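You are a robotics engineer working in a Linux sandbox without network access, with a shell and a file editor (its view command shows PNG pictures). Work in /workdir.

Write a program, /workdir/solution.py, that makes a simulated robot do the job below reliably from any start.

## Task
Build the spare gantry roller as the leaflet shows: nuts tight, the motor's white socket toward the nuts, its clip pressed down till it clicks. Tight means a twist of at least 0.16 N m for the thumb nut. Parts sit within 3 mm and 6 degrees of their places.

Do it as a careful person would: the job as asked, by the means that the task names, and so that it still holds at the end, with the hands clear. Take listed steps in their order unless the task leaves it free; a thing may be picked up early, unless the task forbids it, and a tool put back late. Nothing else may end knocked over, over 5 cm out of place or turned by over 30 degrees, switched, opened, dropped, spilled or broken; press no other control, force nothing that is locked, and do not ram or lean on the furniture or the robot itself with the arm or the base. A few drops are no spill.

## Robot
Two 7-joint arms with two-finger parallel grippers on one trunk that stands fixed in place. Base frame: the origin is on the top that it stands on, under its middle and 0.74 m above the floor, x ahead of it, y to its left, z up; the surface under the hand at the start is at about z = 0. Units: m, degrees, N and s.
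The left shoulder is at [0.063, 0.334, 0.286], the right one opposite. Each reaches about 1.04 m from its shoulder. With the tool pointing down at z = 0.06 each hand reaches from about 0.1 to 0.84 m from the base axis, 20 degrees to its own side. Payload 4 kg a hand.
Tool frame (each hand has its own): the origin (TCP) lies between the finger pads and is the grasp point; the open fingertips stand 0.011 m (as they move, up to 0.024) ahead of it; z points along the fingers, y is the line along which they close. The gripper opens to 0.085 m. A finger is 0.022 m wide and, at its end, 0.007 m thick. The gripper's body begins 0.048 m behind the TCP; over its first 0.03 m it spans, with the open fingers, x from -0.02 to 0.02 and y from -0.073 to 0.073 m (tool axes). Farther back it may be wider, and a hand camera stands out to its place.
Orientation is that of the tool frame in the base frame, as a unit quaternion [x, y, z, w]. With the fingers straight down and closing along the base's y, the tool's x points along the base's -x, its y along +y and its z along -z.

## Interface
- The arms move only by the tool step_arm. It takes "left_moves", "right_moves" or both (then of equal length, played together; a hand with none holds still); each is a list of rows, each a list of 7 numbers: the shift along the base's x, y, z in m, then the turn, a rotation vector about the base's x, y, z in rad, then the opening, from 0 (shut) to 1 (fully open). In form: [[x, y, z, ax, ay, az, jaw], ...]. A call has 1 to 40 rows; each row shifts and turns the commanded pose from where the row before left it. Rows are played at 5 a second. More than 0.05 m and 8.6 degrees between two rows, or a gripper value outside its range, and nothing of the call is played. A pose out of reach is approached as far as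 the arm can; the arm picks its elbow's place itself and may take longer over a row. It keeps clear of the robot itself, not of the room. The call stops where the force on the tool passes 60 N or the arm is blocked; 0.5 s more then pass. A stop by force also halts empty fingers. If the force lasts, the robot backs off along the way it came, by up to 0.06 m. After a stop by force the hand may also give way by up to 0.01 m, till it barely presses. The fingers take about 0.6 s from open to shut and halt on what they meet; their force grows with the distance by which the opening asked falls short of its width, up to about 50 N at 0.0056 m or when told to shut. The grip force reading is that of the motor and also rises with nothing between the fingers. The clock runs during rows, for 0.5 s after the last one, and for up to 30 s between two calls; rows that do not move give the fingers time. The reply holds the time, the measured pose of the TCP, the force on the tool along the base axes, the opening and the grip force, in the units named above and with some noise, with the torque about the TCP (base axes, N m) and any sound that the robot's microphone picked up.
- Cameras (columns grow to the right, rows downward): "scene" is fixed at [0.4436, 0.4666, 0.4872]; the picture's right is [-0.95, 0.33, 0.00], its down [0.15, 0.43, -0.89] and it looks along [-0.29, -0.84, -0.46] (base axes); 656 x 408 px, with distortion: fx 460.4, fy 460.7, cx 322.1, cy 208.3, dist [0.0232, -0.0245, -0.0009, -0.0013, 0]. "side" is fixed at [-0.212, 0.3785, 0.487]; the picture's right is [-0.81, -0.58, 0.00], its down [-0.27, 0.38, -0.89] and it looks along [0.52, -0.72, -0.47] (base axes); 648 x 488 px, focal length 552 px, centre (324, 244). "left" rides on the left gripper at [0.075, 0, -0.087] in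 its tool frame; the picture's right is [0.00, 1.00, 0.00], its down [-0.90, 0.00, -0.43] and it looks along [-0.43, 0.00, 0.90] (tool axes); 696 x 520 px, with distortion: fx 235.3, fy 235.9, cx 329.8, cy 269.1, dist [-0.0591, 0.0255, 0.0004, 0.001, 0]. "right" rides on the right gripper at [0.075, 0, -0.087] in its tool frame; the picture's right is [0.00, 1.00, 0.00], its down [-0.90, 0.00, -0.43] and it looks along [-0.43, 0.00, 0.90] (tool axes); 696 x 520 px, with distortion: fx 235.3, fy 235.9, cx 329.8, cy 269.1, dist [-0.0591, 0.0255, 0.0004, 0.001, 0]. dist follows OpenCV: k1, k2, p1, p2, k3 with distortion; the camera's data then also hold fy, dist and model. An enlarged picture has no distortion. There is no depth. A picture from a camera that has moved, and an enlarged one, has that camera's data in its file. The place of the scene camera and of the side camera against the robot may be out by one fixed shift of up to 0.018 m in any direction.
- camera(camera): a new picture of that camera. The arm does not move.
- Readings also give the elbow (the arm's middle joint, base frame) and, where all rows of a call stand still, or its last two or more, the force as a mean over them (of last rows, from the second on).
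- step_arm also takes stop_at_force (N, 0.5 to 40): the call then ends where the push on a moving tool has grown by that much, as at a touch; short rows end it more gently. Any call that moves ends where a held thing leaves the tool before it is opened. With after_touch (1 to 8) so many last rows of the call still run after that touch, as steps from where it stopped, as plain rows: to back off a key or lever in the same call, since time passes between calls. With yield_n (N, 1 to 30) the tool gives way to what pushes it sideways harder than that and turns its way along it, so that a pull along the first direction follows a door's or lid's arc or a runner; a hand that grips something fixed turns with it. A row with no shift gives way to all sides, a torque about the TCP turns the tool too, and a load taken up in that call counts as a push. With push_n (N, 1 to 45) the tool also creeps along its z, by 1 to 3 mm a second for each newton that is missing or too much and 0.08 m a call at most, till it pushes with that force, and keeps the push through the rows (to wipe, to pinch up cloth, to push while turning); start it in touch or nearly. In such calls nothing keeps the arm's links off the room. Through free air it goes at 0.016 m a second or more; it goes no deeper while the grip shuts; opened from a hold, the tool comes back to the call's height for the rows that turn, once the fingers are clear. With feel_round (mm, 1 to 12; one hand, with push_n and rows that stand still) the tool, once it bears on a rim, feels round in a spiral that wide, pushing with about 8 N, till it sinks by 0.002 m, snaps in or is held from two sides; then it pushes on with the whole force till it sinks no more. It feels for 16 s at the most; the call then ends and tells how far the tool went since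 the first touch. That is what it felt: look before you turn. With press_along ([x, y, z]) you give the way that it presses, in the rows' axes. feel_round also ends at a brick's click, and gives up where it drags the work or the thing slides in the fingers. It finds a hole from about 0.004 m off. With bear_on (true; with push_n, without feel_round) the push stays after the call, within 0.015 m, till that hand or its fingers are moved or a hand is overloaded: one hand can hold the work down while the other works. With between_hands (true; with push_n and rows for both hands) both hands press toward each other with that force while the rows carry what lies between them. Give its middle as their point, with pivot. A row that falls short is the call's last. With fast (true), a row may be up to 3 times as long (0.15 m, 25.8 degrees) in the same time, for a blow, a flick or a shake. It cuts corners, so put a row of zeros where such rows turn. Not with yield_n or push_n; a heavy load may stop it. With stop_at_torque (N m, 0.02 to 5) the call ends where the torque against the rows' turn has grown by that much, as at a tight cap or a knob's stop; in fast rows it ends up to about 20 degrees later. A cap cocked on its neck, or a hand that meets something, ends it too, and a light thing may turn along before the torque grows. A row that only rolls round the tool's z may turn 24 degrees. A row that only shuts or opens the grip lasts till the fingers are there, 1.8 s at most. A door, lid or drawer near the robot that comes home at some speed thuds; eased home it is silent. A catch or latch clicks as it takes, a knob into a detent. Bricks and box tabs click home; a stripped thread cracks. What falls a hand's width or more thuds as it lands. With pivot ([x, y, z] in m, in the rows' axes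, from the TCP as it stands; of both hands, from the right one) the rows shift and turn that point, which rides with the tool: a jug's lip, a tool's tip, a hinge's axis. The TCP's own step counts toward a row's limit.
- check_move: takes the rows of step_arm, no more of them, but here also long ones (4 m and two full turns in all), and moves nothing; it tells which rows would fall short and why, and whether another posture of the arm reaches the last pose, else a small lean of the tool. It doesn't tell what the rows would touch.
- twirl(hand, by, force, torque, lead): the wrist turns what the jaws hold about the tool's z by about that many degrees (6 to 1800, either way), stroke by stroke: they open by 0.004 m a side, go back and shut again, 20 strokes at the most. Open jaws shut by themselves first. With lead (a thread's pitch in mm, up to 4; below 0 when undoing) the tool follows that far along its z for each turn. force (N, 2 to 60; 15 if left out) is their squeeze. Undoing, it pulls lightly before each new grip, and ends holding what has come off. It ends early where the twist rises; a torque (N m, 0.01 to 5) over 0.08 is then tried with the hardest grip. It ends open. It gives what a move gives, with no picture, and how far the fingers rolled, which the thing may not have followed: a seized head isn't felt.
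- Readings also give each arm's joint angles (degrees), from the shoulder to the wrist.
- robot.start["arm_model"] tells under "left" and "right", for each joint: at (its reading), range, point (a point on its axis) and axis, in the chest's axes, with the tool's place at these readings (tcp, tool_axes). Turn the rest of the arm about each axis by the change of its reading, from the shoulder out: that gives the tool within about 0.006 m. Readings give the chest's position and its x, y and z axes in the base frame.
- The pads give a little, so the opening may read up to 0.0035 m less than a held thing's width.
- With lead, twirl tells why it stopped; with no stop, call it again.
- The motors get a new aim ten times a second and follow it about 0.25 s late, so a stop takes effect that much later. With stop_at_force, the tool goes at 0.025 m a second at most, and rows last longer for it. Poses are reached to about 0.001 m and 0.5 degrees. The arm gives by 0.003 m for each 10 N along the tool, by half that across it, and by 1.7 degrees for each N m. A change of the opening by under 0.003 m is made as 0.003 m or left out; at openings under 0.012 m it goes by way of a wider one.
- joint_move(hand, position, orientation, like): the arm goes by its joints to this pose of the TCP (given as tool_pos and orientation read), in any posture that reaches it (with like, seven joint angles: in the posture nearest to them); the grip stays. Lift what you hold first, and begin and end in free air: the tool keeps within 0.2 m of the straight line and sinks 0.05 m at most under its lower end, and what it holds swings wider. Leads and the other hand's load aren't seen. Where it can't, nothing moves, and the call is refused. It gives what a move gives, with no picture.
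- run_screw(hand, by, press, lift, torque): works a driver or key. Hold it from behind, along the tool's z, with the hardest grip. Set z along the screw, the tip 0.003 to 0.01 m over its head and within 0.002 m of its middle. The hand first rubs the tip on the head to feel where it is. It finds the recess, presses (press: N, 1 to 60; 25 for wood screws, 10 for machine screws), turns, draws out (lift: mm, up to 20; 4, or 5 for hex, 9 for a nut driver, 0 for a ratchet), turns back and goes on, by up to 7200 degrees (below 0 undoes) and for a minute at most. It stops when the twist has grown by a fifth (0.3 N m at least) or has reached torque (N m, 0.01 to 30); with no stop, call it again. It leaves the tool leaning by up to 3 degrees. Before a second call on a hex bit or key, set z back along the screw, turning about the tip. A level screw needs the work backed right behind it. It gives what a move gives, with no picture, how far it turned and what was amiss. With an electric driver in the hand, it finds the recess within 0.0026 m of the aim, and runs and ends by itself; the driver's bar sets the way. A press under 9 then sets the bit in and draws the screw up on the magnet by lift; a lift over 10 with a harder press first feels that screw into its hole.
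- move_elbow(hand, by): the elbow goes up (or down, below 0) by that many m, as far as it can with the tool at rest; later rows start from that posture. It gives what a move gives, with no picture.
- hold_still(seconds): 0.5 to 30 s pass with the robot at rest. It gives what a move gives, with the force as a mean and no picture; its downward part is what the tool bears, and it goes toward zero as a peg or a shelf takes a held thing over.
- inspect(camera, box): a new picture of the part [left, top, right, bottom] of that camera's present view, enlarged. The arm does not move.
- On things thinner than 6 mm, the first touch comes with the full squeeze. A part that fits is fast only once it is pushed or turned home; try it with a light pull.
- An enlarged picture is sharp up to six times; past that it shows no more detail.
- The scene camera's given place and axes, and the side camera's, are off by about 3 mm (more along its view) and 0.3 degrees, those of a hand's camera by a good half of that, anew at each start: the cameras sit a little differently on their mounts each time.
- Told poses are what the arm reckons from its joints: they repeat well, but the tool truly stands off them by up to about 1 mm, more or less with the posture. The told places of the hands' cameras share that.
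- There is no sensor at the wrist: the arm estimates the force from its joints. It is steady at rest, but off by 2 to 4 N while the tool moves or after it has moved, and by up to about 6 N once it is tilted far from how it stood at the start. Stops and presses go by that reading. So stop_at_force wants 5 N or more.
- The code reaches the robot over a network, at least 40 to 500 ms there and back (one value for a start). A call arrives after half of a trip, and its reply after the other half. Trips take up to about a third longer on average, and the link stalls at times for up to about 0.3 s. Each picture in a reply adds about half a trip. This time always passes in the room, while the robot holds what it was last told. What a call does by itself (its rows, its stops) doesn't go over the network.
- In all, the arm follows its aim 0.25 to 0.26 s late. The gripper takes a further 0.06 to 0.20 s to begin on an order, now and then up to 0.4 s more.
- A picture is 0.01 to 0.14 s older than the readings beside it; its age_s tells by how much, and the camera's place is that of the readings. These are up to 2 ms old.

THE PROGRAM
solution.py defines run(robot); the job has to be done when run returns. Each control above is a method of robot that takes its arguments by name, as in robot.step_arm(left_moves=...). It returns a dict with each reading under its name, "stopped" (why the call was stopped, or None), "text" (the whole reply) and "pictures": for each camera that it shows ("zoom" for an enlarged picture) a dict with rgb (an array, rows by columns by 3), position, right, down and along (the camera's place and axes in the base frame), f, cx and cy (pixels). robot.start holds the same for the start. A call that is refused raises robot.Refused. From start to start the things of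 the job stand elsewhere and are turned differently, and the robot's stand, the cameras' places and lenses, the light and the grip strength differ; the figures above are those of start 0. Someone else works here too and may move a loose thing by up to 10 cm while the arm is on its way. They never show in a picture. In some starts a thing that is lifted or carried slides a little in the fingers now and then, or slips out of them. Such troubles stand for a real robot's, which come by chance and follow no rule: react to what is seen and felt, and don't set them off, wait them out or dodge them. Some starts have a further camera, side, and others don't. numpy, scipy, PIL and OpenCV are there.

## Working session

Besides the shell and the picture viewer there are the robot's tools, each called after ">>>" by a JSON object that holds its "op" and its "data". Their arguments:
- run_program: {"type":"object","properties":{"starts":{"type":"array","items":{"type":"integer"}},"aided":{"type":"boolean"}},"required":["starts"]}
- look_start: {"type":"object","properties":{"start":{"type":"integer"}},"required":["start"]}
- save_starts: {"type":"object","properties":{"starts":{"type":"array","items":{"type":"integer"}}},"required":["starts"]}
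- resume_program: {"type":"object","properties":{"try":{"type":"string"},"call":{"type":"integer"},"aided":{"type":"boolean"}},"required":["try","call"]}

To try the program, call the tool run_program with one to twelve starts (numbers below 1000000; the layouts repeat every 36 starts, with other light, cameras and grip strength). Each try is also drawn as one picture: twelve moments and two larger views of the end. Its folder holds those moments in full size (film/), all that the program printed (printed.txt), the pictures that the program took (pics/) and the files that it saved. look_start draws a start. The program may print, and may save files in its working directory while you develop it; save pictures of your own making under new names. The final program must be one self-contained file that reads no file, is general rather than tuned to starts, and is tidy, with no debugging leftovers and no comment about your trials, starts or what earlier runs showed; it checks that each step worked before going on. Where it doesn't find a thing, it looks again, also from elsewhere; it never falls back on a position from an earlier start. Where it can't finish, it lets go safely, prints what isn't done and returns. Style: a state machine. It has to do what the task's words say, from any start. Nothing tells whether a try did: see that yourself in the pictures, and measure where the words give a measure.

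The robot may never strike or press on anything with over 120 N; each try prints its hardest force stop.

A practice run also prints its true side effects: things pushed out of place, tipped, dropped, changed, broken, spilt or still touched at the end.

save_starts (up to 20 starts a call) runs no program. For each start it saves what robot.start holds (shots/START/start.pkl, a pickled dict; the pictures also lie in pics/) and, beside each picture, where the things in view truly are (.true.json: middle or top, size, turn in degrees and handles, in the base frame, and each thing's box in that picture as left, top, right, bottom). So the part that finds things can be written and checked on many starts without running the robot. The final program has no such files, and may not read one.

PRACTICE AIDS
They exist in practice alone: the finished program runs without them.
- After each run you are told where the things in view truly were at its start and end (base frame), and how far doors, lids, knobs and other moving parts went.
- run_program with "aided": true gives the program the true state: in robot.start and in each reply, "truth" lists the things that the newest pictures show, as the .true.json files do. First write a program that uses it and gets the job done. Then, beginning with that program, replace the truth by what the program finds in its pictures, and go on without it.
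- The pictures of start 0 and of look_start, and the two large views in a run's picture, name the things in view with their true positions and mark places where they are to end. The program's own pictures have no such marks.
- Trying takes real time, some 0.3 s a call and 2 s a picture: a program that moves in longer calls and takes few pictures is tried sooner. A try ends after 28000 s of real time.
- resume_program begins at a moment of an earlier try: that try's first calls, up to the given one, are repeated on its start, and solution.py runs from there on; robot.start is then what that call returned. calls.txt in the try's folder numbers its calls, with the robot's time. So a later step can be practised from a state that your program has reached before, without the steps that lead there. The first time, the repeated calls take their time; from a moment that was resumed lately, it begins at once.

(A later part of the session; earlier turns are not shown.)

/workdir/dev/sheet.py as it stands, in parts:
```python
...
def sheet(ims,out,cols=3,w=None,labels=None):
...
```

```bash
cd /workdir && cat dev/m3.py dev/m4.py dev/m6.py dev/m7.py dev/m8.py; cat solution.py | sed -n 85,200p
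```

```text
from ba import *
S=[s for s in pickle.load(open('runs/005_start7/shots.pkl','rb')) if s['tag']=='jig']
par=dict(zp=20,zb=15,by=41,ax=50,zt=68,rt=3.0,px=25.5,py=14,zpin=53,rpin=1.4, fx=72,fy=27,sx=0,sy=59.5,nx=-78,rf=5,rs=16,rn=16, b0=-81,b1=81,bw=82,br=12,zbb=15,rb=4,rp=2.5,bx=0)
def sides(c,r,zs,cam):
    d=cam[:2]-c; L=np.linalg.norm(d); u=d/L; v=np.array([-u[1],u[0]]); P=[]
    for s in(1,-1): P+= [[*(c+r*(s*v*np.sqrt(1-(r/L)**2)+u*r/L)),z] for z in zs]
    return np.array(P),np.tile([0,0,1.],(len(P),1))
def model(p,cam):
    cam=cam*1000
    P,O=rpoly([(p['fx'],p['fy']),(p['sx'],p['sy']),(p['nx'],0),(p['sx'],-p['sy']),(p['fx'],-p['fy'])],[p['rf'],p['rs'],p['rn'],p['rs'],p['rf']],8,3)
    face=((cam[:2]-P)*O).sum(1)>0
    out=[(lift(P,np.where(face,p['zbb'],p['zp'])),tang(O))]
    P,O=rpoly([(p['b1'],p['bw']),(p['b0'],p['bw']),(p['b0'],-p['bw']),(p['b1'],-p['bw'])],[p['br']]*4,8,2)
    out.append((lift(P,p['zb']),tang(O)))
    for c in ((p['bx'],p['by']),(p['bx'],-p['by']),(-p['ax'],0)):
        out.append(circ(c,p['rt'],p['zt'],12)); out.append(sides(np.array(c),p['rb'],np.linspace(50,63,5),cam))
    for c in ((p['px'],p['py']),(p['px'],-p['py'])):
        out.append(circ(c,p['rpin'],p['zpin'],8)); out.append(sides(np.array(c),p['rp'],np.linspace(42,48,3),cam))
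    P=np.vstack([o[0] for o in out])/1000; T=np.vstack([o[1] for o in out]); return P,T,np.ones(len(P),bool)
if __name__=='__main__':
    poses=pickle.load(open('dev/jp.pkl','rb'))
    free=[k for k in par if k not in('zp','bx','sy')]
    par,poses=bundle(S,model,par,free,poses,[10,6,4,3,2,2],vprior=lambda i,x:x[3:5]*300)
    show(par); pickle.dump((par,poses),open('dev/jp2.pkl','wb'))
    # hand-eye + scale
    C=[]
    for v,x in zip(S,poses):
        R,t=pose(x); C.append((v,axes(v)@(t-v['position']),axes(v)@R))
    def res(z,k=1):
        out=[]
        for v,t,R in C:
            e=z[6:12] if v['hand']=='left' else z[12:18]; D=Rot.from_rotvec(e[3:]).as_matrix(); A=axes(v).T
            out.append(np.r_[(v['position']+A@(e[:3]+D@t*z[18])-z[:3])*1000,Rot.from_matrix(A@D@R@pose(z)[0].T).as_rotvec()*300])
        return np.array(out).ravel() if k else np.array(out)
    r=least_squares(res,np.r_[0.28,-0.03,0,0,0,0,np.zeros(12),1]); print(r.x*1000); print(res(r.x,0).round(2))
    sheet([overlay(S[i],model,par,poses[i],2,(150,100,550,420)) for i in (1,11,12,20)],'view/a.png',2)
from ba import *
HE={'left':np.array([0.2946,-4.0806,-2.4045,-2.4405,0.4792,-3.1623])/1000,'right':np.array([0.2648,0.9522,1.1861,1.5069,-0.0918,2.9043])/1000}
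def fix(v):
    v=dict(v); e=HE[v['hand']]; A=axes(v).T; v['position']=v['position']+A@e[:3]; A=A@Rot.from_rotvec(e[3:]).as_matrix()
    v['right'],v['down'],v['along']=A.T; return v
S=[fix(s) for s in pickle.load(open('runs/005_start7/shots.pkl','rb'))]
if __name__=='__main__':
    print([(i,s['tag']) for i,s in enumerate(S) if s['tag']!='jig'])
    sheet([s['rgb'] for s in S if s['tag']=='plate'],'view/a.png',2)
    sheet([(255*(s['rgb']/255)**0.6).astype(np.uint8) for s in S if s['tag']=='motor'],'view/b.png',2)
from m4 import *
off=[(0,0),(696,0),(0,517),(696,517)]
def T(base,*o):
    P,e=tri([(S[base+k],np.array(uv)-off[k]) for k,uv in enumerate(o) if uv]); return P
ap=T(32,(188,251),(1057,92),(508,786),(1038,909)); h1=T(32,(350,133),(1174,264),(349,889),(918,780)); h2=T(32,(337,349),(930,236),(363,648),(1159,776))
o=(h1+h2)/2; x=(o-ap)/np.linalg.norm(o-ap); z=np.cross(x,h1-h2); z*=np.sign(z[2])/np.linalg.norm(z); R=np.c_[x,np.cross(z,x),z]
f=lambda P:((P-o)@R*1000).round(1)
print(o,f(ap),f(h1),f(h2))
0 and print('big',f(T(32,(479,255),(1043,362),(219,765),(1048,634))))
0 and print('rib',f(T(32,(262,273),(1047,176),(437,789),(1046,862))),f(T(32,(386,273),(1041,302),(312,779),(1048,744))))
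0 and print('inner',f(T(32,(435,200),(1111,334),(275,843),(969,702))),f(T(32,(559,204),(1105,427),(146,833),(969,560))),f(T(32,(529,325),(975,411),(147,701),(1137,568))))
0 and print('slot',f(T(32,(468,201),(1109,363),None,(968,672))),f(T(32,(467,212),(1101,362),(247,832),(977,672))),f(T(32,(531,214),(1099,408),(183,830),(977,605))))
0 and print('floor',f(T(32,None,(1104,343),(279,832),(978,701))))
def prism(P,O,z0,z1,cam):
    face=((cam[:2]-P)*O).sum(1)>0; return lift(P,np.where(face,z0,z1)),tang(O)
def seg(a,b,n=5):
    a=np.array(a,float);b=np.array(b,float); t=((np.arange(n)+.5)/n)[:,None]; return a+(b-a)*t,np.tile((b-a)/np.linalg.norm(b-a),(n,1))
par=dict(by=42,ax=51.5,rh=4.4,mx=47.5,rm=11.5,fx=73.5,fy=28,sx=-2.6,sy=61.3,nx=-78,rf=6,rs=17,rn=17,t=8,zw=10,ox=25.5,oy=28.4,ix=21.5,iy=21.5,sl=10.3,sd=25,ro=3,r0=-26,r1=14,rw=4,zr=14)
def model(p,cam):
    cam=cam*1000
    P,O=rpoly([(p['fx'],p['fy']),(p['sx'],p['sy']),(p['nx'],0),(p['sx'],-p['sy']),(p['fx'],-p['fy'])],[p['rf'],p['rs'],p['rn'],p['rs'],p['rf']],8,3)
    a=prism(P,O,-p['t'],0,cam); out=[(a[0][6:-14],a[1][6:-14])]
    for c in ((0,p['by']),(0,-p['by']),(-p['ax'],0)): out.append(circ(c,p['rh'],0,16))
    out.append(circ((p['mx'],0),p['rm'],0,24)); m=p['mx']; z=p['zw']
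    for s in (1,-1):
        out+=[seg((m+s*p['ox'],-22,z),(m+s*p['ox'],22,z),8),seg((m-20,s*p['oy'],z),(m+20,s*p['oy'],z),8),seg((m+s*p['ix'],-20,z),(m+s*p['ix'],20,z),8),seg((m-9,s*p['sd'],z),(m+9,s*p['sd'],z))]
        for k in(1,-1): out+=[seg((m+k*13,s*p['iy'],z),(m+k*20,s*p['iy'],z),3),seg((m+k*p['sl'],s*22.8,z),(m+k*p['sl'],s*24.2,z),2)]
    P=np.vstack([o[0] for o in out])/1000; T=np.vstack([o[1] for o in out]); return P,T,np.ones(len(P),bool)
x0=[np.r_[o,Rot.from_matrix(R).as_rotvec()]]
par,X=bundle(S[32:36],model,par,[],x0,[6,4],shared=True)
free=[k for k in par if k not in('by','ro','r0','r1','rw','zr','rf','fx')]
par,X=bundle(S[32:36],model,par,free,list(X)*4,[5,4,3,2,2],vprior=lambda i,x:(x-X[0])*np.r_[[3000]*3,[500]*3]); show(par); print(X)
ims=[overlay(S[32+i],model,par,X[i]) for i in (0,3)]

# motor: body frame z along shaft toward the rear, origin at the front face, socket on -x
def octa(h,c): return np.array([(h,h-c),(h-c,h),(-h+c,h),(-h,h-c),(-h,-h+c),(-h+c,-h),(h-c,-h),(h,-h+c)])
def prism_edges(V,z0,z1,cam,n=4,ends=(1,1),sil=False):
    out=[];m=[];N=len(V); vis=[]
    for i in range(N):
        a,b=V[i],V[(i+1)%N]; o=np.array([b[1]-a[1],a[0]-b[0]]); vis.append((cam[:2]-a)@o>0)
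    for i in range(N):
        a,b=V[i],V[(i+1)%N]; k=n if i%2 else 1
        for z,cv,e in((z0,cam[2]<z0,ends[0]),(z1,cam[2]>z1,ends[1])):
            if e: out.append(seg((*a,z),(*b,z),k)); m.append([vis[i] or cv]*k)
        out.append(seg((*a,z0+1),(*a,z1-1),3)); m.append([vis[i]!=vis[i-1]]*3)
    return out,m
from ba import *
def sides(c,r,zs,cam):
    d=cam[:2]-c; L=np.linalg.norm(d); u=d/L; v=np.array([-u[1],u[0]]); P=[]
    for s in(1,-1): P+= [[*(c+r*(s*v*np.sqrt(1-(r/L)**2)+u*r/L)),z] for z in zs]
    return np.array(P),np.tile([0,0,1.],(len(P),1))
def mmodel(p,cam):
    cam=cam*1000; out=[];m=[]
    for a in ((octa(p['h'],p['c']),0,p['z1'],cam,5,(1,0)),(octa(p['h'],p['c']),p['z2'],p['L'],cam,5,(0,1)),(octa(p['hm'],p['cm']),p['z1']+4,p['z2']-4,cam,5,(0,0))):
        o,k=prism_edges(*a); out+=o; m+=k
    x=-p['sx']
    for a,b in(((x,-5,p['s0']),(x,5,p['s0'])),((x,-5,p['s1']),(x,5,p['s1'])),((x,p['sw'],p['s0']+2),(x,p['sw'],p['s1']-2)),((x,-p['sw'],p['s0']+2),(x,-p['sw'],p['s1']-2))):
        out.append(seg(a,b,5)); m.append([True]*5)
    out.append(sides(np.zeros(2),p['rp'],np.linspace(-17,-12,4),cam)); m.append([True]*8)
    o=circ((0,0),p['rp'],-p['tip'],24); out.append(o); m.append(o[0][:,0]<-2)
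    o=circ((0,0),p['rb'],-p['zb'],24); out.append(o); m.append((o[0][:,0]<-2)&(cam[2]<-10))
    return np.vstack([o[0] for o in out])/1000,np.vstack([o[1] for o in out]),np.concatenate(m).astype(bool)
mp=dict(h=21,c=3.5,z1=9,z2=36,L=45,hm=20.7,cm=6,sx=27,s0=33.5,s1=43,sw=8,rp=8,tip=29.5,rb=11,zb=2)
o,R=pickle.load(open('dev/motor0.pkl','rb'))
a=onz(S[36],[(255,252),(372,387),(474,91),(584,248)],0.042); o=(a[0]+a[1])/2; zz=(a[2]+a[3])/2-o; print('len',np.linalg.norm(zz),np.linalg.norm(a[0]-a[1])); zz/=np.linalg.norm(zz); o[2]=0.021
R=np.c_[[0,0,-1],np.cross(zz,[0,0,-1]),zz]
x0=[np.r_[o,Rot.from_matrix(R).as_rotvec()]]
mp,X=bundle(S[36:40],mmodel,mp,['L','tip'],x0,[12,8],shared=True)
mp,X=bundle(S[36:40],mmodel,mp,[k for k in mp if k not in('z1','z2')],list(X)*4,[8,6,4,3,2],vprior=lambda i,x:(x-X[0])*np.r_[[3000]*3,[500]*3]); show(mp); print(X)
ims+=[overlay(S[36+i],mmodel,mp,X[i]) for i in (1,3)]
# clip: z along the legs (0 at the tips), y across the legs, x across the strip
def cmodel(p,cam):
    cam=cam*1000; o,i,H,B,w=p['o'],p['i'],p['H'],p['B'],p['w']; out=[]
    for (a,b,n) in (((o,3),(o,H-3),(1,0)),((-o,3),(-o,H-3),(-1,0)),((i,3),(i,B-12),(-1,0)),((-i,3),(-i,B-12),(1,0)),((-o+3,H),(o-3,H),(0,1)),((-10,B),(10,B),(0,-1))):
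        x=-w if (cam[1:]-a)@n>0 else w; out.append(seg((x,*a),(x,*b),8))
    for s in(1,-1): out.append(seg((-w+2,s*(o+i)/2,0),(w-2,s*(o+i)/2,0),4) if cam[2]<0 and 0 else seg((w,s*((o+i)/2-.3),0),(w,s*((o+i)/2+.3),0),2))
    P=np.vstack([o[0] for o in out])/1000; return P,np.vstack([o[1] for o in out]),np.ones(len(P),bool)
cp=dict(o=24.4,i=21.4,H=50,B=46,w=10)
f=lambda u,v:np.array([0.44-(v-601)*0.00015,-0.18-u*0.00015,0.01])
a,b,c=f(112,864),f(395,937),f(483,630); zz=(b-c); y=(a-b)/np.linalg.norm(a-b); zz-=y*(zz@y); print('clip',np.linalg.norm(zz),np.linalg.norm(a-b)); L=np.linalg.norm(zz); zz/=L
R=np.c_[[0,0,1],np.cross(zz,[0,0,1]),zz]; cp['B']=L*1000; cp['H']=L*1000+4
x0=[np.r_[(a+b)/2-zz*L,Rot.from_matrix(R).as_rotvec()]]
cp,X=bundle(S[40:44],cmodel,cp,list(cp),x0,[10,6,4,3,2],shared=True); show(cp); print(X)
ims+=[overlay(S[40+i],cmodel,cp,X[0]) for i in (1,3)]
sheet(ims,'view/a.png',3,w=600)
from ba import *
S=pickle.load(open('runs/007_start15/shots.pkl','rb'))
def plane(v,o,a,b,ra,rb,res,grid):
    A,B=np.meshgrid(np.arange(ra[0],ra[1],res),np.arange(rb[0],rb[1],res))
    uv=proj(v,o+A.reshape(-1,1)*a+B.reshape(-1,1)*b).reshape(*A.shape,2).astype(np.float32)-.5
    im=cv2.remap((255*(v['rgb']/255)**0.6).astype(np.uint8),uv[...,0],uv[...,1],cv2.INTER_LINEAR)
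    for g in np.arange(np.ceil(ra[0]/grid)*grid,ra[1],grid):
        k=int((g-ra[0])/res); im[::3,k]=(0,255,0); cv2.putText(im,'%d'%round(g*1000),(k,im.shape[0]-4),0,0.35,(255,0,0))
    for g in np.arange(np.ceil(rb[0]/grid)*grid,rb[1],grid):
        k=int((g-rb[0])/res); im[k,::3]=(0,255,0); cv2.putText(im,'%d'%round(g*1000),(0,k),0,0.35,(255,0,0))
    return im
if __name__=='__main__':
    print([(i,s['tag']) for i,s in enumerate(S)])
    G=[s for s in S if s['tag']=='grip']; ims=[]
    for k,v in enumerate(G[:5]):
        p,R=v['other']; ims.append(plane(v,p,R[:,0 if k==0 else 1],R[:,2],(-0.09,0.12) if k==0 else(-0.09,0.09),(-0.26,0.04),0.0005,0.02))
    sheet(ims,'view/a.png',5)
from m7 import *
import m3,io,contextlib
jp,_=pickle.load(open('dev/jp2.pkl','rb')); k=42/jp['by']
jp={a:v*k for a,v in jp.items()}; dz=jp['zb']-12
for a in('zp','zb','zt','zpin','zbb'): jp[a]-=dz
def quiet(f,*a,**k):
    with contextlib.redirect_stdout(io.StringIO()): return f(*a,**k)
def m0(p,cam):
    P,T,m=m3.model(p,cam); m[55:]=False; return P,T,m
V=S[17:22]; X=[]
for v in V:
    best=None
    a=onz(v,[(348,258)],0.015)[0]
    g=ortho(v,0.18,0.42,-0.15,0.09,0.015,0.001).astype(float).sum(2); m=(g<0.45*np.percentile(g,80))&(g>0); n,l,st,c=cv2.connectedComponentsWithStats(cv2.morphologyEx(m.astype(np.uint8),cv2.MORPH_OPEN,np.ones((9,9))))
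    i=l[110,115]; c=np.array([0.42-c[i][1]/1000,0.09-c[i][0]/1000])
    x=quiet(bundle,[v],m0,jp,[],[[c[0]-0.005,c[1],0,0,0,-0.16]],[30,20,12,8],vprior=lambda i,x:np.r_[x[3:5]*3000,x[2]*500])[1]
    X.append(quiet(bundle,[v],m3.model,jp,[],x,[5,3,2])[1][0])
C=[(v,axes(v)@(pose(x)[1]-v['position']),axes(v)@pose(x)[0]) for v,x in zip(V,X)]
def res(z,k=1):
    out=[]; e=z[6:12]; D=Rot.from_rotvec(e[3:]).as_matrix()
    for v,t,R in C:
        A=axes(v).T; out.append(np.r_[(v['position']+A@(e[:3]+D@t)-z[:3])*1000,Rot.from_matrix(A@D@R@pose(z)[0].T).as_rotvec()*300])
    return np.r_[np.ravel(out),z[2]*1000,z[3:5]*1000] if k else np.array(out)
r=least_squares(res,np.r_[X[0],np.zeros(6)]); e=r.x[6:]
for i,v in enumerate(S):
    if v['hand']=='right':
        A=axes(v).T; v['position']=v['position']+A@e[:3]; v['right'],v['down'],v['along']=(A@Rot.from_rotvec(e[3:]).as_matrix()).T
pickle.dump(S,open('dev/S15.pkl','wb'))
if 0:
    show(jp); print(r.x*1000); print(res(r.x,0).round(2))
    ims=[]
    for i,P,z in((33,(0.236,0.187),.01),(38,(0.363,0.11),.012),(43,(0.288,0.126),.014),(23,(0.453,-0.43),.018)):
        for j in(i-1,i): ims.append(plane(S[j],np.array([*P,z]),np.array([0,-1,0]),np.array([-1,0,0]),(-.019,.019),(-.019,.019),0.00008,0.005))
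    sheet(ims,'view/a.png',4)
print(r.x*1000); print(res(r.x,0).round(2))
def ring(r,z,cam,side=0,n=32):
    P,T=circ((0,0),r,z,n); c=(P[:,:2]@cam[:2])/r/np.linalg.norm(cam[:2])
    return P,T,np.ones(n,bool) if side==0 else c*side>0.3
def pack(o): return np.vstack([a[0] for a in o])/1000,np.vstack([a[1] for a in o]),np.concatenate([a[2] for a in o])
def spacer(p,c):
    c=c*1000; return pack([ring(p['r'],p['z1'],c,-1),ring(p['r'],p['z0'],c,1),ring(p['rb'],p['zb'],c,-1),ring(p['ri'],10,c,1),ring(p['ri'],10,c,-1),ring(p['rt'],10,c,1)])
def idler(p,c):
    c=c*1000; return pack([ring(p['r'],12,c,-1),ring(p['r2'],12,c,1),ring(p['r'],p['z0'],c,1),ring(p['rb'],12,c),ring(p['ra'],12,c),ring(p['rc'],12,c)])
def wheel(p,c):
    c=c*1000; return pack([ring(p['r'],p['z1'],c,-1),ring(p['r'],p['z0'],c,1),ring(p['rb'],p['zb'],c),ring(p['ra'],p['za'],c),ring(p['rc'],p['zc'],c),ring(p['rd'],14,c)])
def nut(p,c):
    c=c*1000; o=[ring(p['rb'],p['zb'],c),ring(p['ra'],18,c,1),ring(p['rc'],p['zc'],c,-1)]
    t=np.arange(60)*np.pi/30; f=lambda t:(p['r']+p['a']*np.cos(10*t))[:,None]*np.c_[np.cos(t),np.sin(t)]
    P=f(t); T=f(t+1e-3)-P; T/=np.linalg.norm(T,axis=1)[:,None]; cs=np.c_[np.cos(t),np.sin(t)]@c[:2]/np.linalg.norm(c[:2])
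    o.append((lift(P,np.where(cs>0,p['z0'],p['z1'])),lift(T,0),np.abs(cs)>0.5)); return pack(o)
ims=[]
for name,f,par,idx,P in(('spacer',spacer,dict(r=8,z1=9.3,z0=0.7,rb=4.2,zb=9.2,ri=5,rt=7.3),range(32,37),(0.236,0.187)),('idler',idler,dict(r=9,r2=9,z0=0,rb=2.5,ra=4.2,rc=4.7),range(37,42),(0.363,0.11)),
   ('wheel',wheel,dict(r=17,z1=13.3,z0=0.7,rb=4.2,zb=14,ra=6,za=14,rc=9.2,zc=14,rd=10.8),range(42,47),(0.288,0.126)),('nut',nut,dict(rb=7,zb=18,ra=4.4,rc=3.9,zc=17.3,r=13.7,a=0.7,z0=6,z1=16.5),range(22,27),(0.453,-0.43))):
    V=[S[i] for i in idx]; x=[[*P,0,0,0,np.radians(-84) if name=='nut' else 0]]
    pr=lambda i,x:np.r_[x[3:5]*3000,x[5]*1]
    x=quiet(bundle,V,f,par,[],x,[12,8],shared=True,vprior=pr)[1]
    X=np.array([quiet(bundle,[v],f,par,[],x,[8,5,3],vprior=lambda i,y:np.r_[pr(i,y),(y[:3]-x[0,:3])*5000])[1][0] for v in V]); x0=X.mean(0)
    par,X=quiet(bundle,V,f,par,list(par),X,[4,3,2,2],vprior=lambda i,y:np.r_[pr(i,y)*3,(y[:3]-x0[:3])*5000]); print(name); show(par); print((X[:,:3]*1000).round(1).tolist())
    ims+=[overlay(V[k],f,par,X[k],1,(178,108,518,408)) for k in(1,2)]
# upright motor marks
c=tri([(S[27],np.array([232,225])*696/480),(S[30],np.array([232,570-358])*696/480),(S[31],np.array([231,607-358])*696/480)]); print(c)
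R=rz=Rot.from_euler('z',51,degrees=True).as_matrix()
ims.append(plane(S[30],np.array([*c[0][:2],0.076]),R[:,0],R[:,1],(-.03,.03),(-.03,.03),0.0002,0.005)); ims.append(plane(S[27],np.array([*c[0][:2],0.076]),R[:,0],R[:,1],(-.03,.03),(-.03,.03),0.0002,0.005))
ims.append(plane(S[28],np.array([*c[0][:2],0.076])+R[:,1]*-0.027,R[:,0],np.array([0,0,-1]),(-.03,.03),(-.02,.04),0.0002,0.005))
sheet(ims,'view/a.png',4)
            t3=np.arctan2(f[:,1],f[:,0]); t4=np.arccos(np.clip(f[:,2]/s.l2,-1,1))
            M=(M@turns(Z,t3)@turns(Y,t4)).transpose(0,2,1)@R@s.T.T
            for wf in (1,-1):
                out.append(np.c_[t1,t2,t3,t4,np.arctan2(wf*M[:,1,2],wf*M[:,0,2]),wf*np.arccos(np.clip(M[:,2,2],-1,1)),np.arctan2(wf*M[:,2,1],-wf*M[:,2,0])])
        q,e=s.refine(np.degrees(np.vstack(out))*s.sign,p,R)
        q=(q+180)%360-180
        return q[(e<1e-3)&(s.slack(q)>0)]
    def slack(s,q): return np.minimum(q-s.lim[:,0],s.lim[:,1]-q).min(-1)
def jm(b,h,p,R):
    c=Chain(b.robot.start['arm_model'][h],np.array(b.robot.start['chest position']))
    Q=c.postures(p,R); q0=np.array(b.r[h+'_joint angles'])
    if not len(Q): return False
    cost=np.abs(Q-q0).sum(1)*0.0005-c.fk(Q)[0][:,3,2]*2+0.02*np.maximum(0,25-c.slack(Q))+(Q[:,5]<0)*0.3+(Q[:,1]<0)*0.1
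    q=Q[cost.argmin()]; t=b.r['time_s']
    try:
        r=b.call('joint_move',hand=h,position=list(map(float,p)),orientation=list(map(float,Rot.from_matrix(R).as_quat())),like=list(map(float,q)))
    except b.robot.Refused as e:
        b.say('JM refused',q,e); return False
    p1,R1=b.pose(h)
    b.say('JM',q.round(),np.array(r[h+'_joint angles']).round(),'dt %.1f'%(r['time_s']-t),(p1-p)*1000,np.degrees(Rot.from_matrix(R1@R.T).as_rotvec()).round(2),r['stopped'])
    return True
def run(robot):
    b=B(robot)
    T=robot.start['truth']; T=T['things'] if isinstance(T,dict) else T
    def snap(h,P,rad,tag):
        b.call('hold_still',seconds=0.6); b.zoom(h,np.array(P),rad,tag)
    def full(h,tag): b.shots.append(dict(b.call('camera',camera=h)['pictures'][h],tag=tag,hand=h,tool=b.pose(h),other=b.pose('left'),gap=b.r['left_finger_gap']))
    jm(b,'right',np.array([0.33,-0.42,0.3]),down(180))
    jm(b,'left',np.array([0.33,0.0,0.33]),down(180))
    jm(b,'right',np.array([0.33,-0.2,0.27]),down(90,-64.5))
    for yaw in(180,90):
      jm(b,'left',np.array([0.33,0.05,0.27]),down(yaw))
      for j in ((1,) if yaw==180 else (1,0.6,0.25,0,1)):
        b.call('step_arm',left_moves=[[0,0,0,0,0,0,j]]*3); b.call('hold_still',seconds=0.6); b.say('GAP',j,b.r['left_finger_gap'])
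        full('right','grip')
        b.zoom('right',np.array([0.33,0.05,0.31]),0.085,'gripz'); b.shots[-1].update(other=b.pose('left'))
        if yaw==90: b.zoom('left',np.array([0.33,0.05,0.26]),0.045,'fingers'); b.shots[-1]['gap']=b.r['left_finger_gap']
    jm(b,'left',np.array([0.33,0.45,0.33]),down(180))
    h='right'
    J=np.array([0.29,-0.03,0.04])
    for yaw,z in((180,.15),(90,.15),(0,.15),(180,.25),(270,.15)):
        jm(b,h,np.array([J[0],J[1],z]),down(yaw)); snap(h,J,0.1,'jig')
    for name,near in(('thumb nut',(0.45,-0.43)),('stepper motor',(0.3,-0.3)),('spacer',(0.3,0.15)),('belt idler',(0.3,0.15)),('grooved wheel',(0.3,0.15))):
        P=min([np.array(t['centre']) for t in T if t['name']==name],key=lambda c:np.linalg.norm(c[:2]-near)); b.say('PART',name,P)
        top=2*P[2]
        jm(b,h,np.array([P[0],P[1],0.2]),down(180))
        for yaw,pitch in((180,0),(90,-35),(90,0),(270,0),(270,-25)):
            R=down(yaw,pitch)
            if jm(b,h,P+[0,0,0.05]-R[:,2]*(top/2+0.03),R): snap(h,P,0.06 if top>0.05 else 0.02,name)
        jm(b,h,np.array([P[0],P[1],0.2]),down(180))
    for y in(0.2,-0.1,-0.4):
        jm(b,h,np.array([0.36,y,0.33]),down(180,10)); b.call('hold_still',seconds=0.6); full(h,'survey')
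    b.save()
```

View /workdir/start0/pics/000_scene.png

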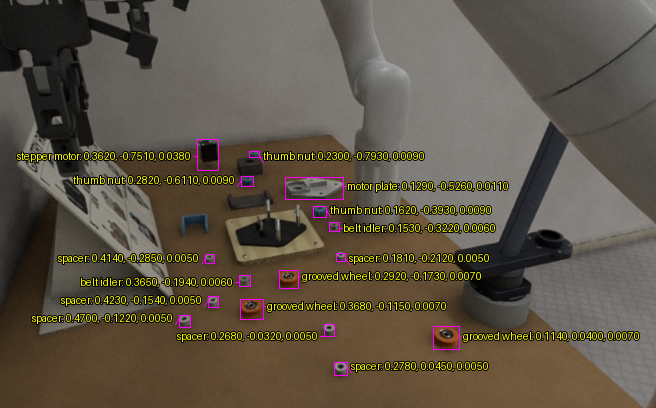

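View /workdir/view/leaf.png

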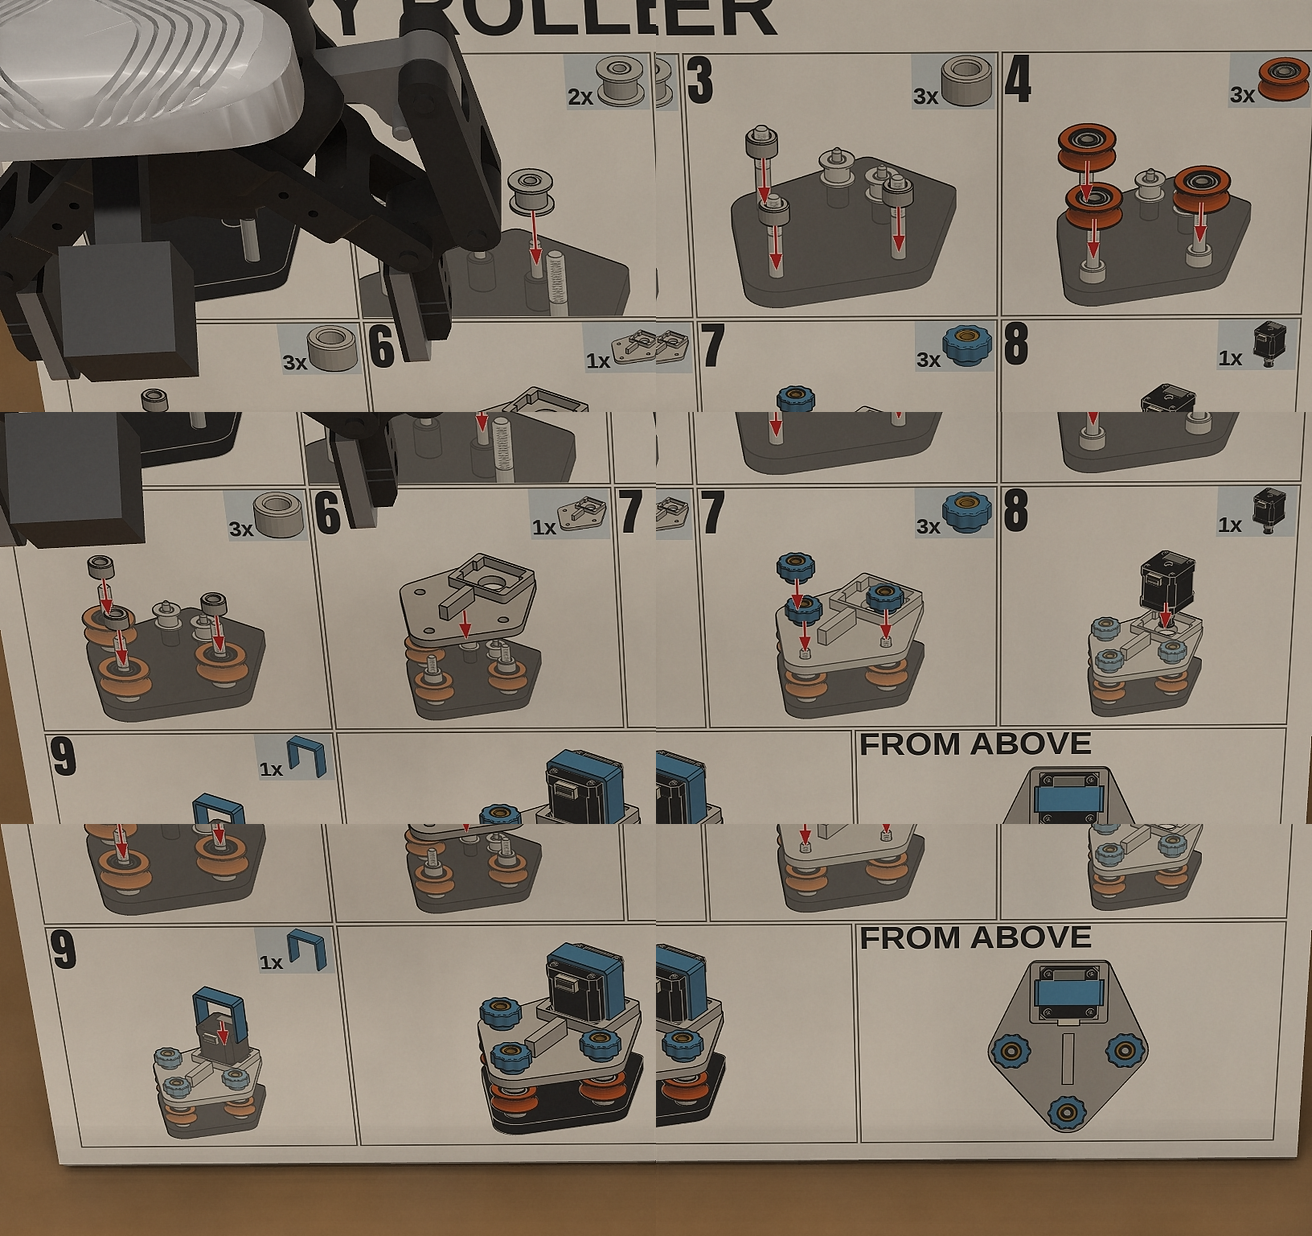

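```bash
cd /workdir && cat > /tmp/v.py <<'E'
import sys; sys.path.insert(0,'dev')
from cam0 import *; from sheet import *
S=pickle.load(open('runs/007_start15/shots.pkl','rb'))
sheet([S[i]['rgb'] for i in (47,48,49,17,22,27)],'view/a.png',3,w=660)
sheet([S[i]['rgb'] for i in (32,33,37,38,42,43,7,10,13)],'view/b.png',3,w=600)
for i in (47,17,32): print({k:(v if k!='rgb' else v.shape) for k,v in S[i].items()})
E
python /tmp/v.py; cat shots/0/pics/000_scene.true.json | head -60
```

```text
{'position': array([0.4179, 0.1993, 0.4301]), 'right': array([ 0.0022, -1.    , -0.0015]), 'down': array([-0.9636, -0.0025,  0.2675]), 'along': array([-2.675e-01,  8.000e-04, -9.636e-01]), 'f': 235.3, 'cx': 329.8, 'cy': 269.1, 'fy': 235.9, 'dist': array([-0.0591,  0.0255,  0.0004,  0.001 ,  0.    ]), 'model': 'radial', 'age_s': 0.045, 'rgb': (520, 696, 3), 'tag': 'survey', 'hand': 'right', 'tool': (array([0.3596, 0.1998, 0.3299]), array([[ 0.98485379,  0.00234096,  0.17337108],
       [ 0.00164467, -0.99999   ,  0.00415971],
       [ 0.17337909, -0.00381156, -0.98484779]])), 'other': (array([0.3304, 0.4501, 0.3302]), array([[ 0.999998, -0.002   ,  0.      ],
       [-0.002   , -0.999998, -0.      ],
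       [ 0.      ,  0.      , -1.      ]])), 'gap': 0.0853}
{'position': array([ 0.3646, -0.0305,  0.2389]), 'right': array([-0.0039, -1.    , -0.0016]), 'down': array([-0.9023,  0.0029,  0.4311]), 'along': array([-0.4311,  0.0032, -0.9023]), 'f': 528.3, 'cx': 349.5, 'cy': 305.7, 'age_s': 0.029, 'rgb': (517, 696, 3), 'tag': 'jig', 'hand': 'right', 'tool': (array([ 0.29  , -0.03  ,  0.1506]), array([[ 9.999920e-01, -3.999968e-03,  7.999936e-06],
       [-3.999968e-03, -9.999840e-01,  3.999968e-03],
       [-7.999936e-06, -3.999968e-03, -9.999920e-01]]))}
{'position': array([0.3103, 0.1866, 0.1788]), 'right': array([-0.0011, -1.    ,  0.001 ]), 'down': array([-0.9042,  0.0014,  0.4272]), 'along': array([-4.272e-01, -4.000e-04, -9.042e-01]), 'f': 1403.0, 'cx': 353.1, 'cy': 307.0, 'age_s': 0.037, 'rgb': (517, 696, 3), 'tag': 'spacer', 'hand': 'right', 'tool': (array([0.236 , 0.1871, 0.0903]), array([[ 9.99990e-01, -1.99999e-03,  3.99998e-03],
       [-1.99999e-03, -9.99998e-01, -3.99998e-06],
       [ 3.99998e-03, -3.99998e-06, -9.99992e-01]]))}
{"time_s": 0.0, "things": [{"name": "spacer", "centre": [0.278, 0.045, 0.005], "size": [0.016, 0.016, 0.01], "yaw": -119.0, "tilt": 0, "foot_top_z": [0.0, 0.01], "box": [334, 362, 347, 375]}, {"name": "spacer", "centre": [0.423, -0.154, 0.005], "size": [0.016, 0.016, 0.01], "yaw": 155.0, "tilt": 0, "foot_top_z": [0.0, 0.01], "box": [208, 296, 218, 307]}, {"name": "grooved wheel", "centre": [0.368, -0.115, 0.007], "size": [0.034, 0.034, 0.014], "yaw": 115.0, "tilt": 0, "foot_top_z": [0.0, 0.014], "box": [240, 299, 263, 319]}, {"name": "spacer", "centre": [0.268, -0.032, 0.005], "size": [0.016, 0.016, 0.01], "yaw": -90.0, "tilt": 0, "foot_top_z": [0.0, 0.01], "box": [324, 324, 334, 336]}, {"name": "spacer", "centre": [0.47, -0.122, 0.005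], "size": [0.016, 0.016, 0.01], "yaw": 147.0, "tilt": 0, "foot_top_z": [0.0, 0.01], "box": [179, 315, 190, 327]}, {"name": "grooved wheel", "centre": [0.292, -0.173, 0.007], "size": [0.034, 0.034, 0.014], "yaw": -19.0, "tilt": 0, "foot_top_z": [0.0, 0.014], "box": [279, 270, 298, 288]}, {"name": "spacer", "centre": [0.414, -0.285, 0.005], "size": [0.016, 0.016, 0.01], "yaw": -145.0, "tilt": 0, "foot_top_z": [0.0, 0.01], "box": [205, 254, 214, 263]}, {"name": "spacer", "centre": [0.181, -0.212, 0.005], "size": [0.016, 0.016, 0.01], "yaw": 179.0, "tilt": 0, "foot_top_z": [0.0, 0.01], "box": [336, 253, 345, 261]}, {"name": "grooved wheel", "centre": [0.114, 0.04, 0.007], "size": [0.034, 0.034, 0.014], "yaw": 144.0, "tilt": 0, "foot_top_z": [0.0, 0.014], "box": [433, 326, 459, 349]}, {"name": "belt idler", "centre": [0.153, -0.322, 0.006], "size": [0.018, 0.018, 0.012], "yaw": -116.0, "tilt": 0, "foot_top_z": [0.0, 0.012], "box": [329, 222, 339, 231]}, {"name": "belt idler", "centre": [0.365, -0.194, 0.006], "size": [0.018, 0.018, 0.012], "yaw": -131.0, "tilt": 0, "foot_top_z": [0.0, 0.012], "box": [239, 275, 250, 286]}, {"name": "motor plate", "centre": [0.129, -0.526, 0.011], "size": [0.118, 0.142, 0.022], "yaw": -92.0, "tilt": 0, "foot_top_z": [0.0, 0.022], "box": [285, 177, 343, 199]}, {"name": "stepper motor", "centre": [0.362, -0.751, 0.038], "size": [0.042, 0.048, 0.076], "yaw": 97.0, "tilt": 0, "foot_top_z": [0.0, 0.076], "box": [197, 139, 218, 170]}, {"name": "thumb nut", "centre": [0.162, -0.393, 0.009], "size": [0.029, 0.027, 0.018], "yaw": 62.0, "tilt": 0, "foot_top_z": [0.0, 0.018], "box": [313, 206, 326, 217]}, {"name": "thumb nut", "centre": [0.282, -0.611, 0.009], "size": [0.029, 0.027, 0.018], "yaw": -82.0, "tilt": 0, "foot_top_z": [0.0, 0.018], "box": [241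, 176, 253, 186]}, {"name": "thumb nut", "centre": [0.23, -0.793, 0.009], "size": [0.029, 0.027, 0.018], "yaw": 95.0, "tilt": 0, "foot_top_z": [0.0, 0.018], "box": [249, 151, 259, 157]}]}
```

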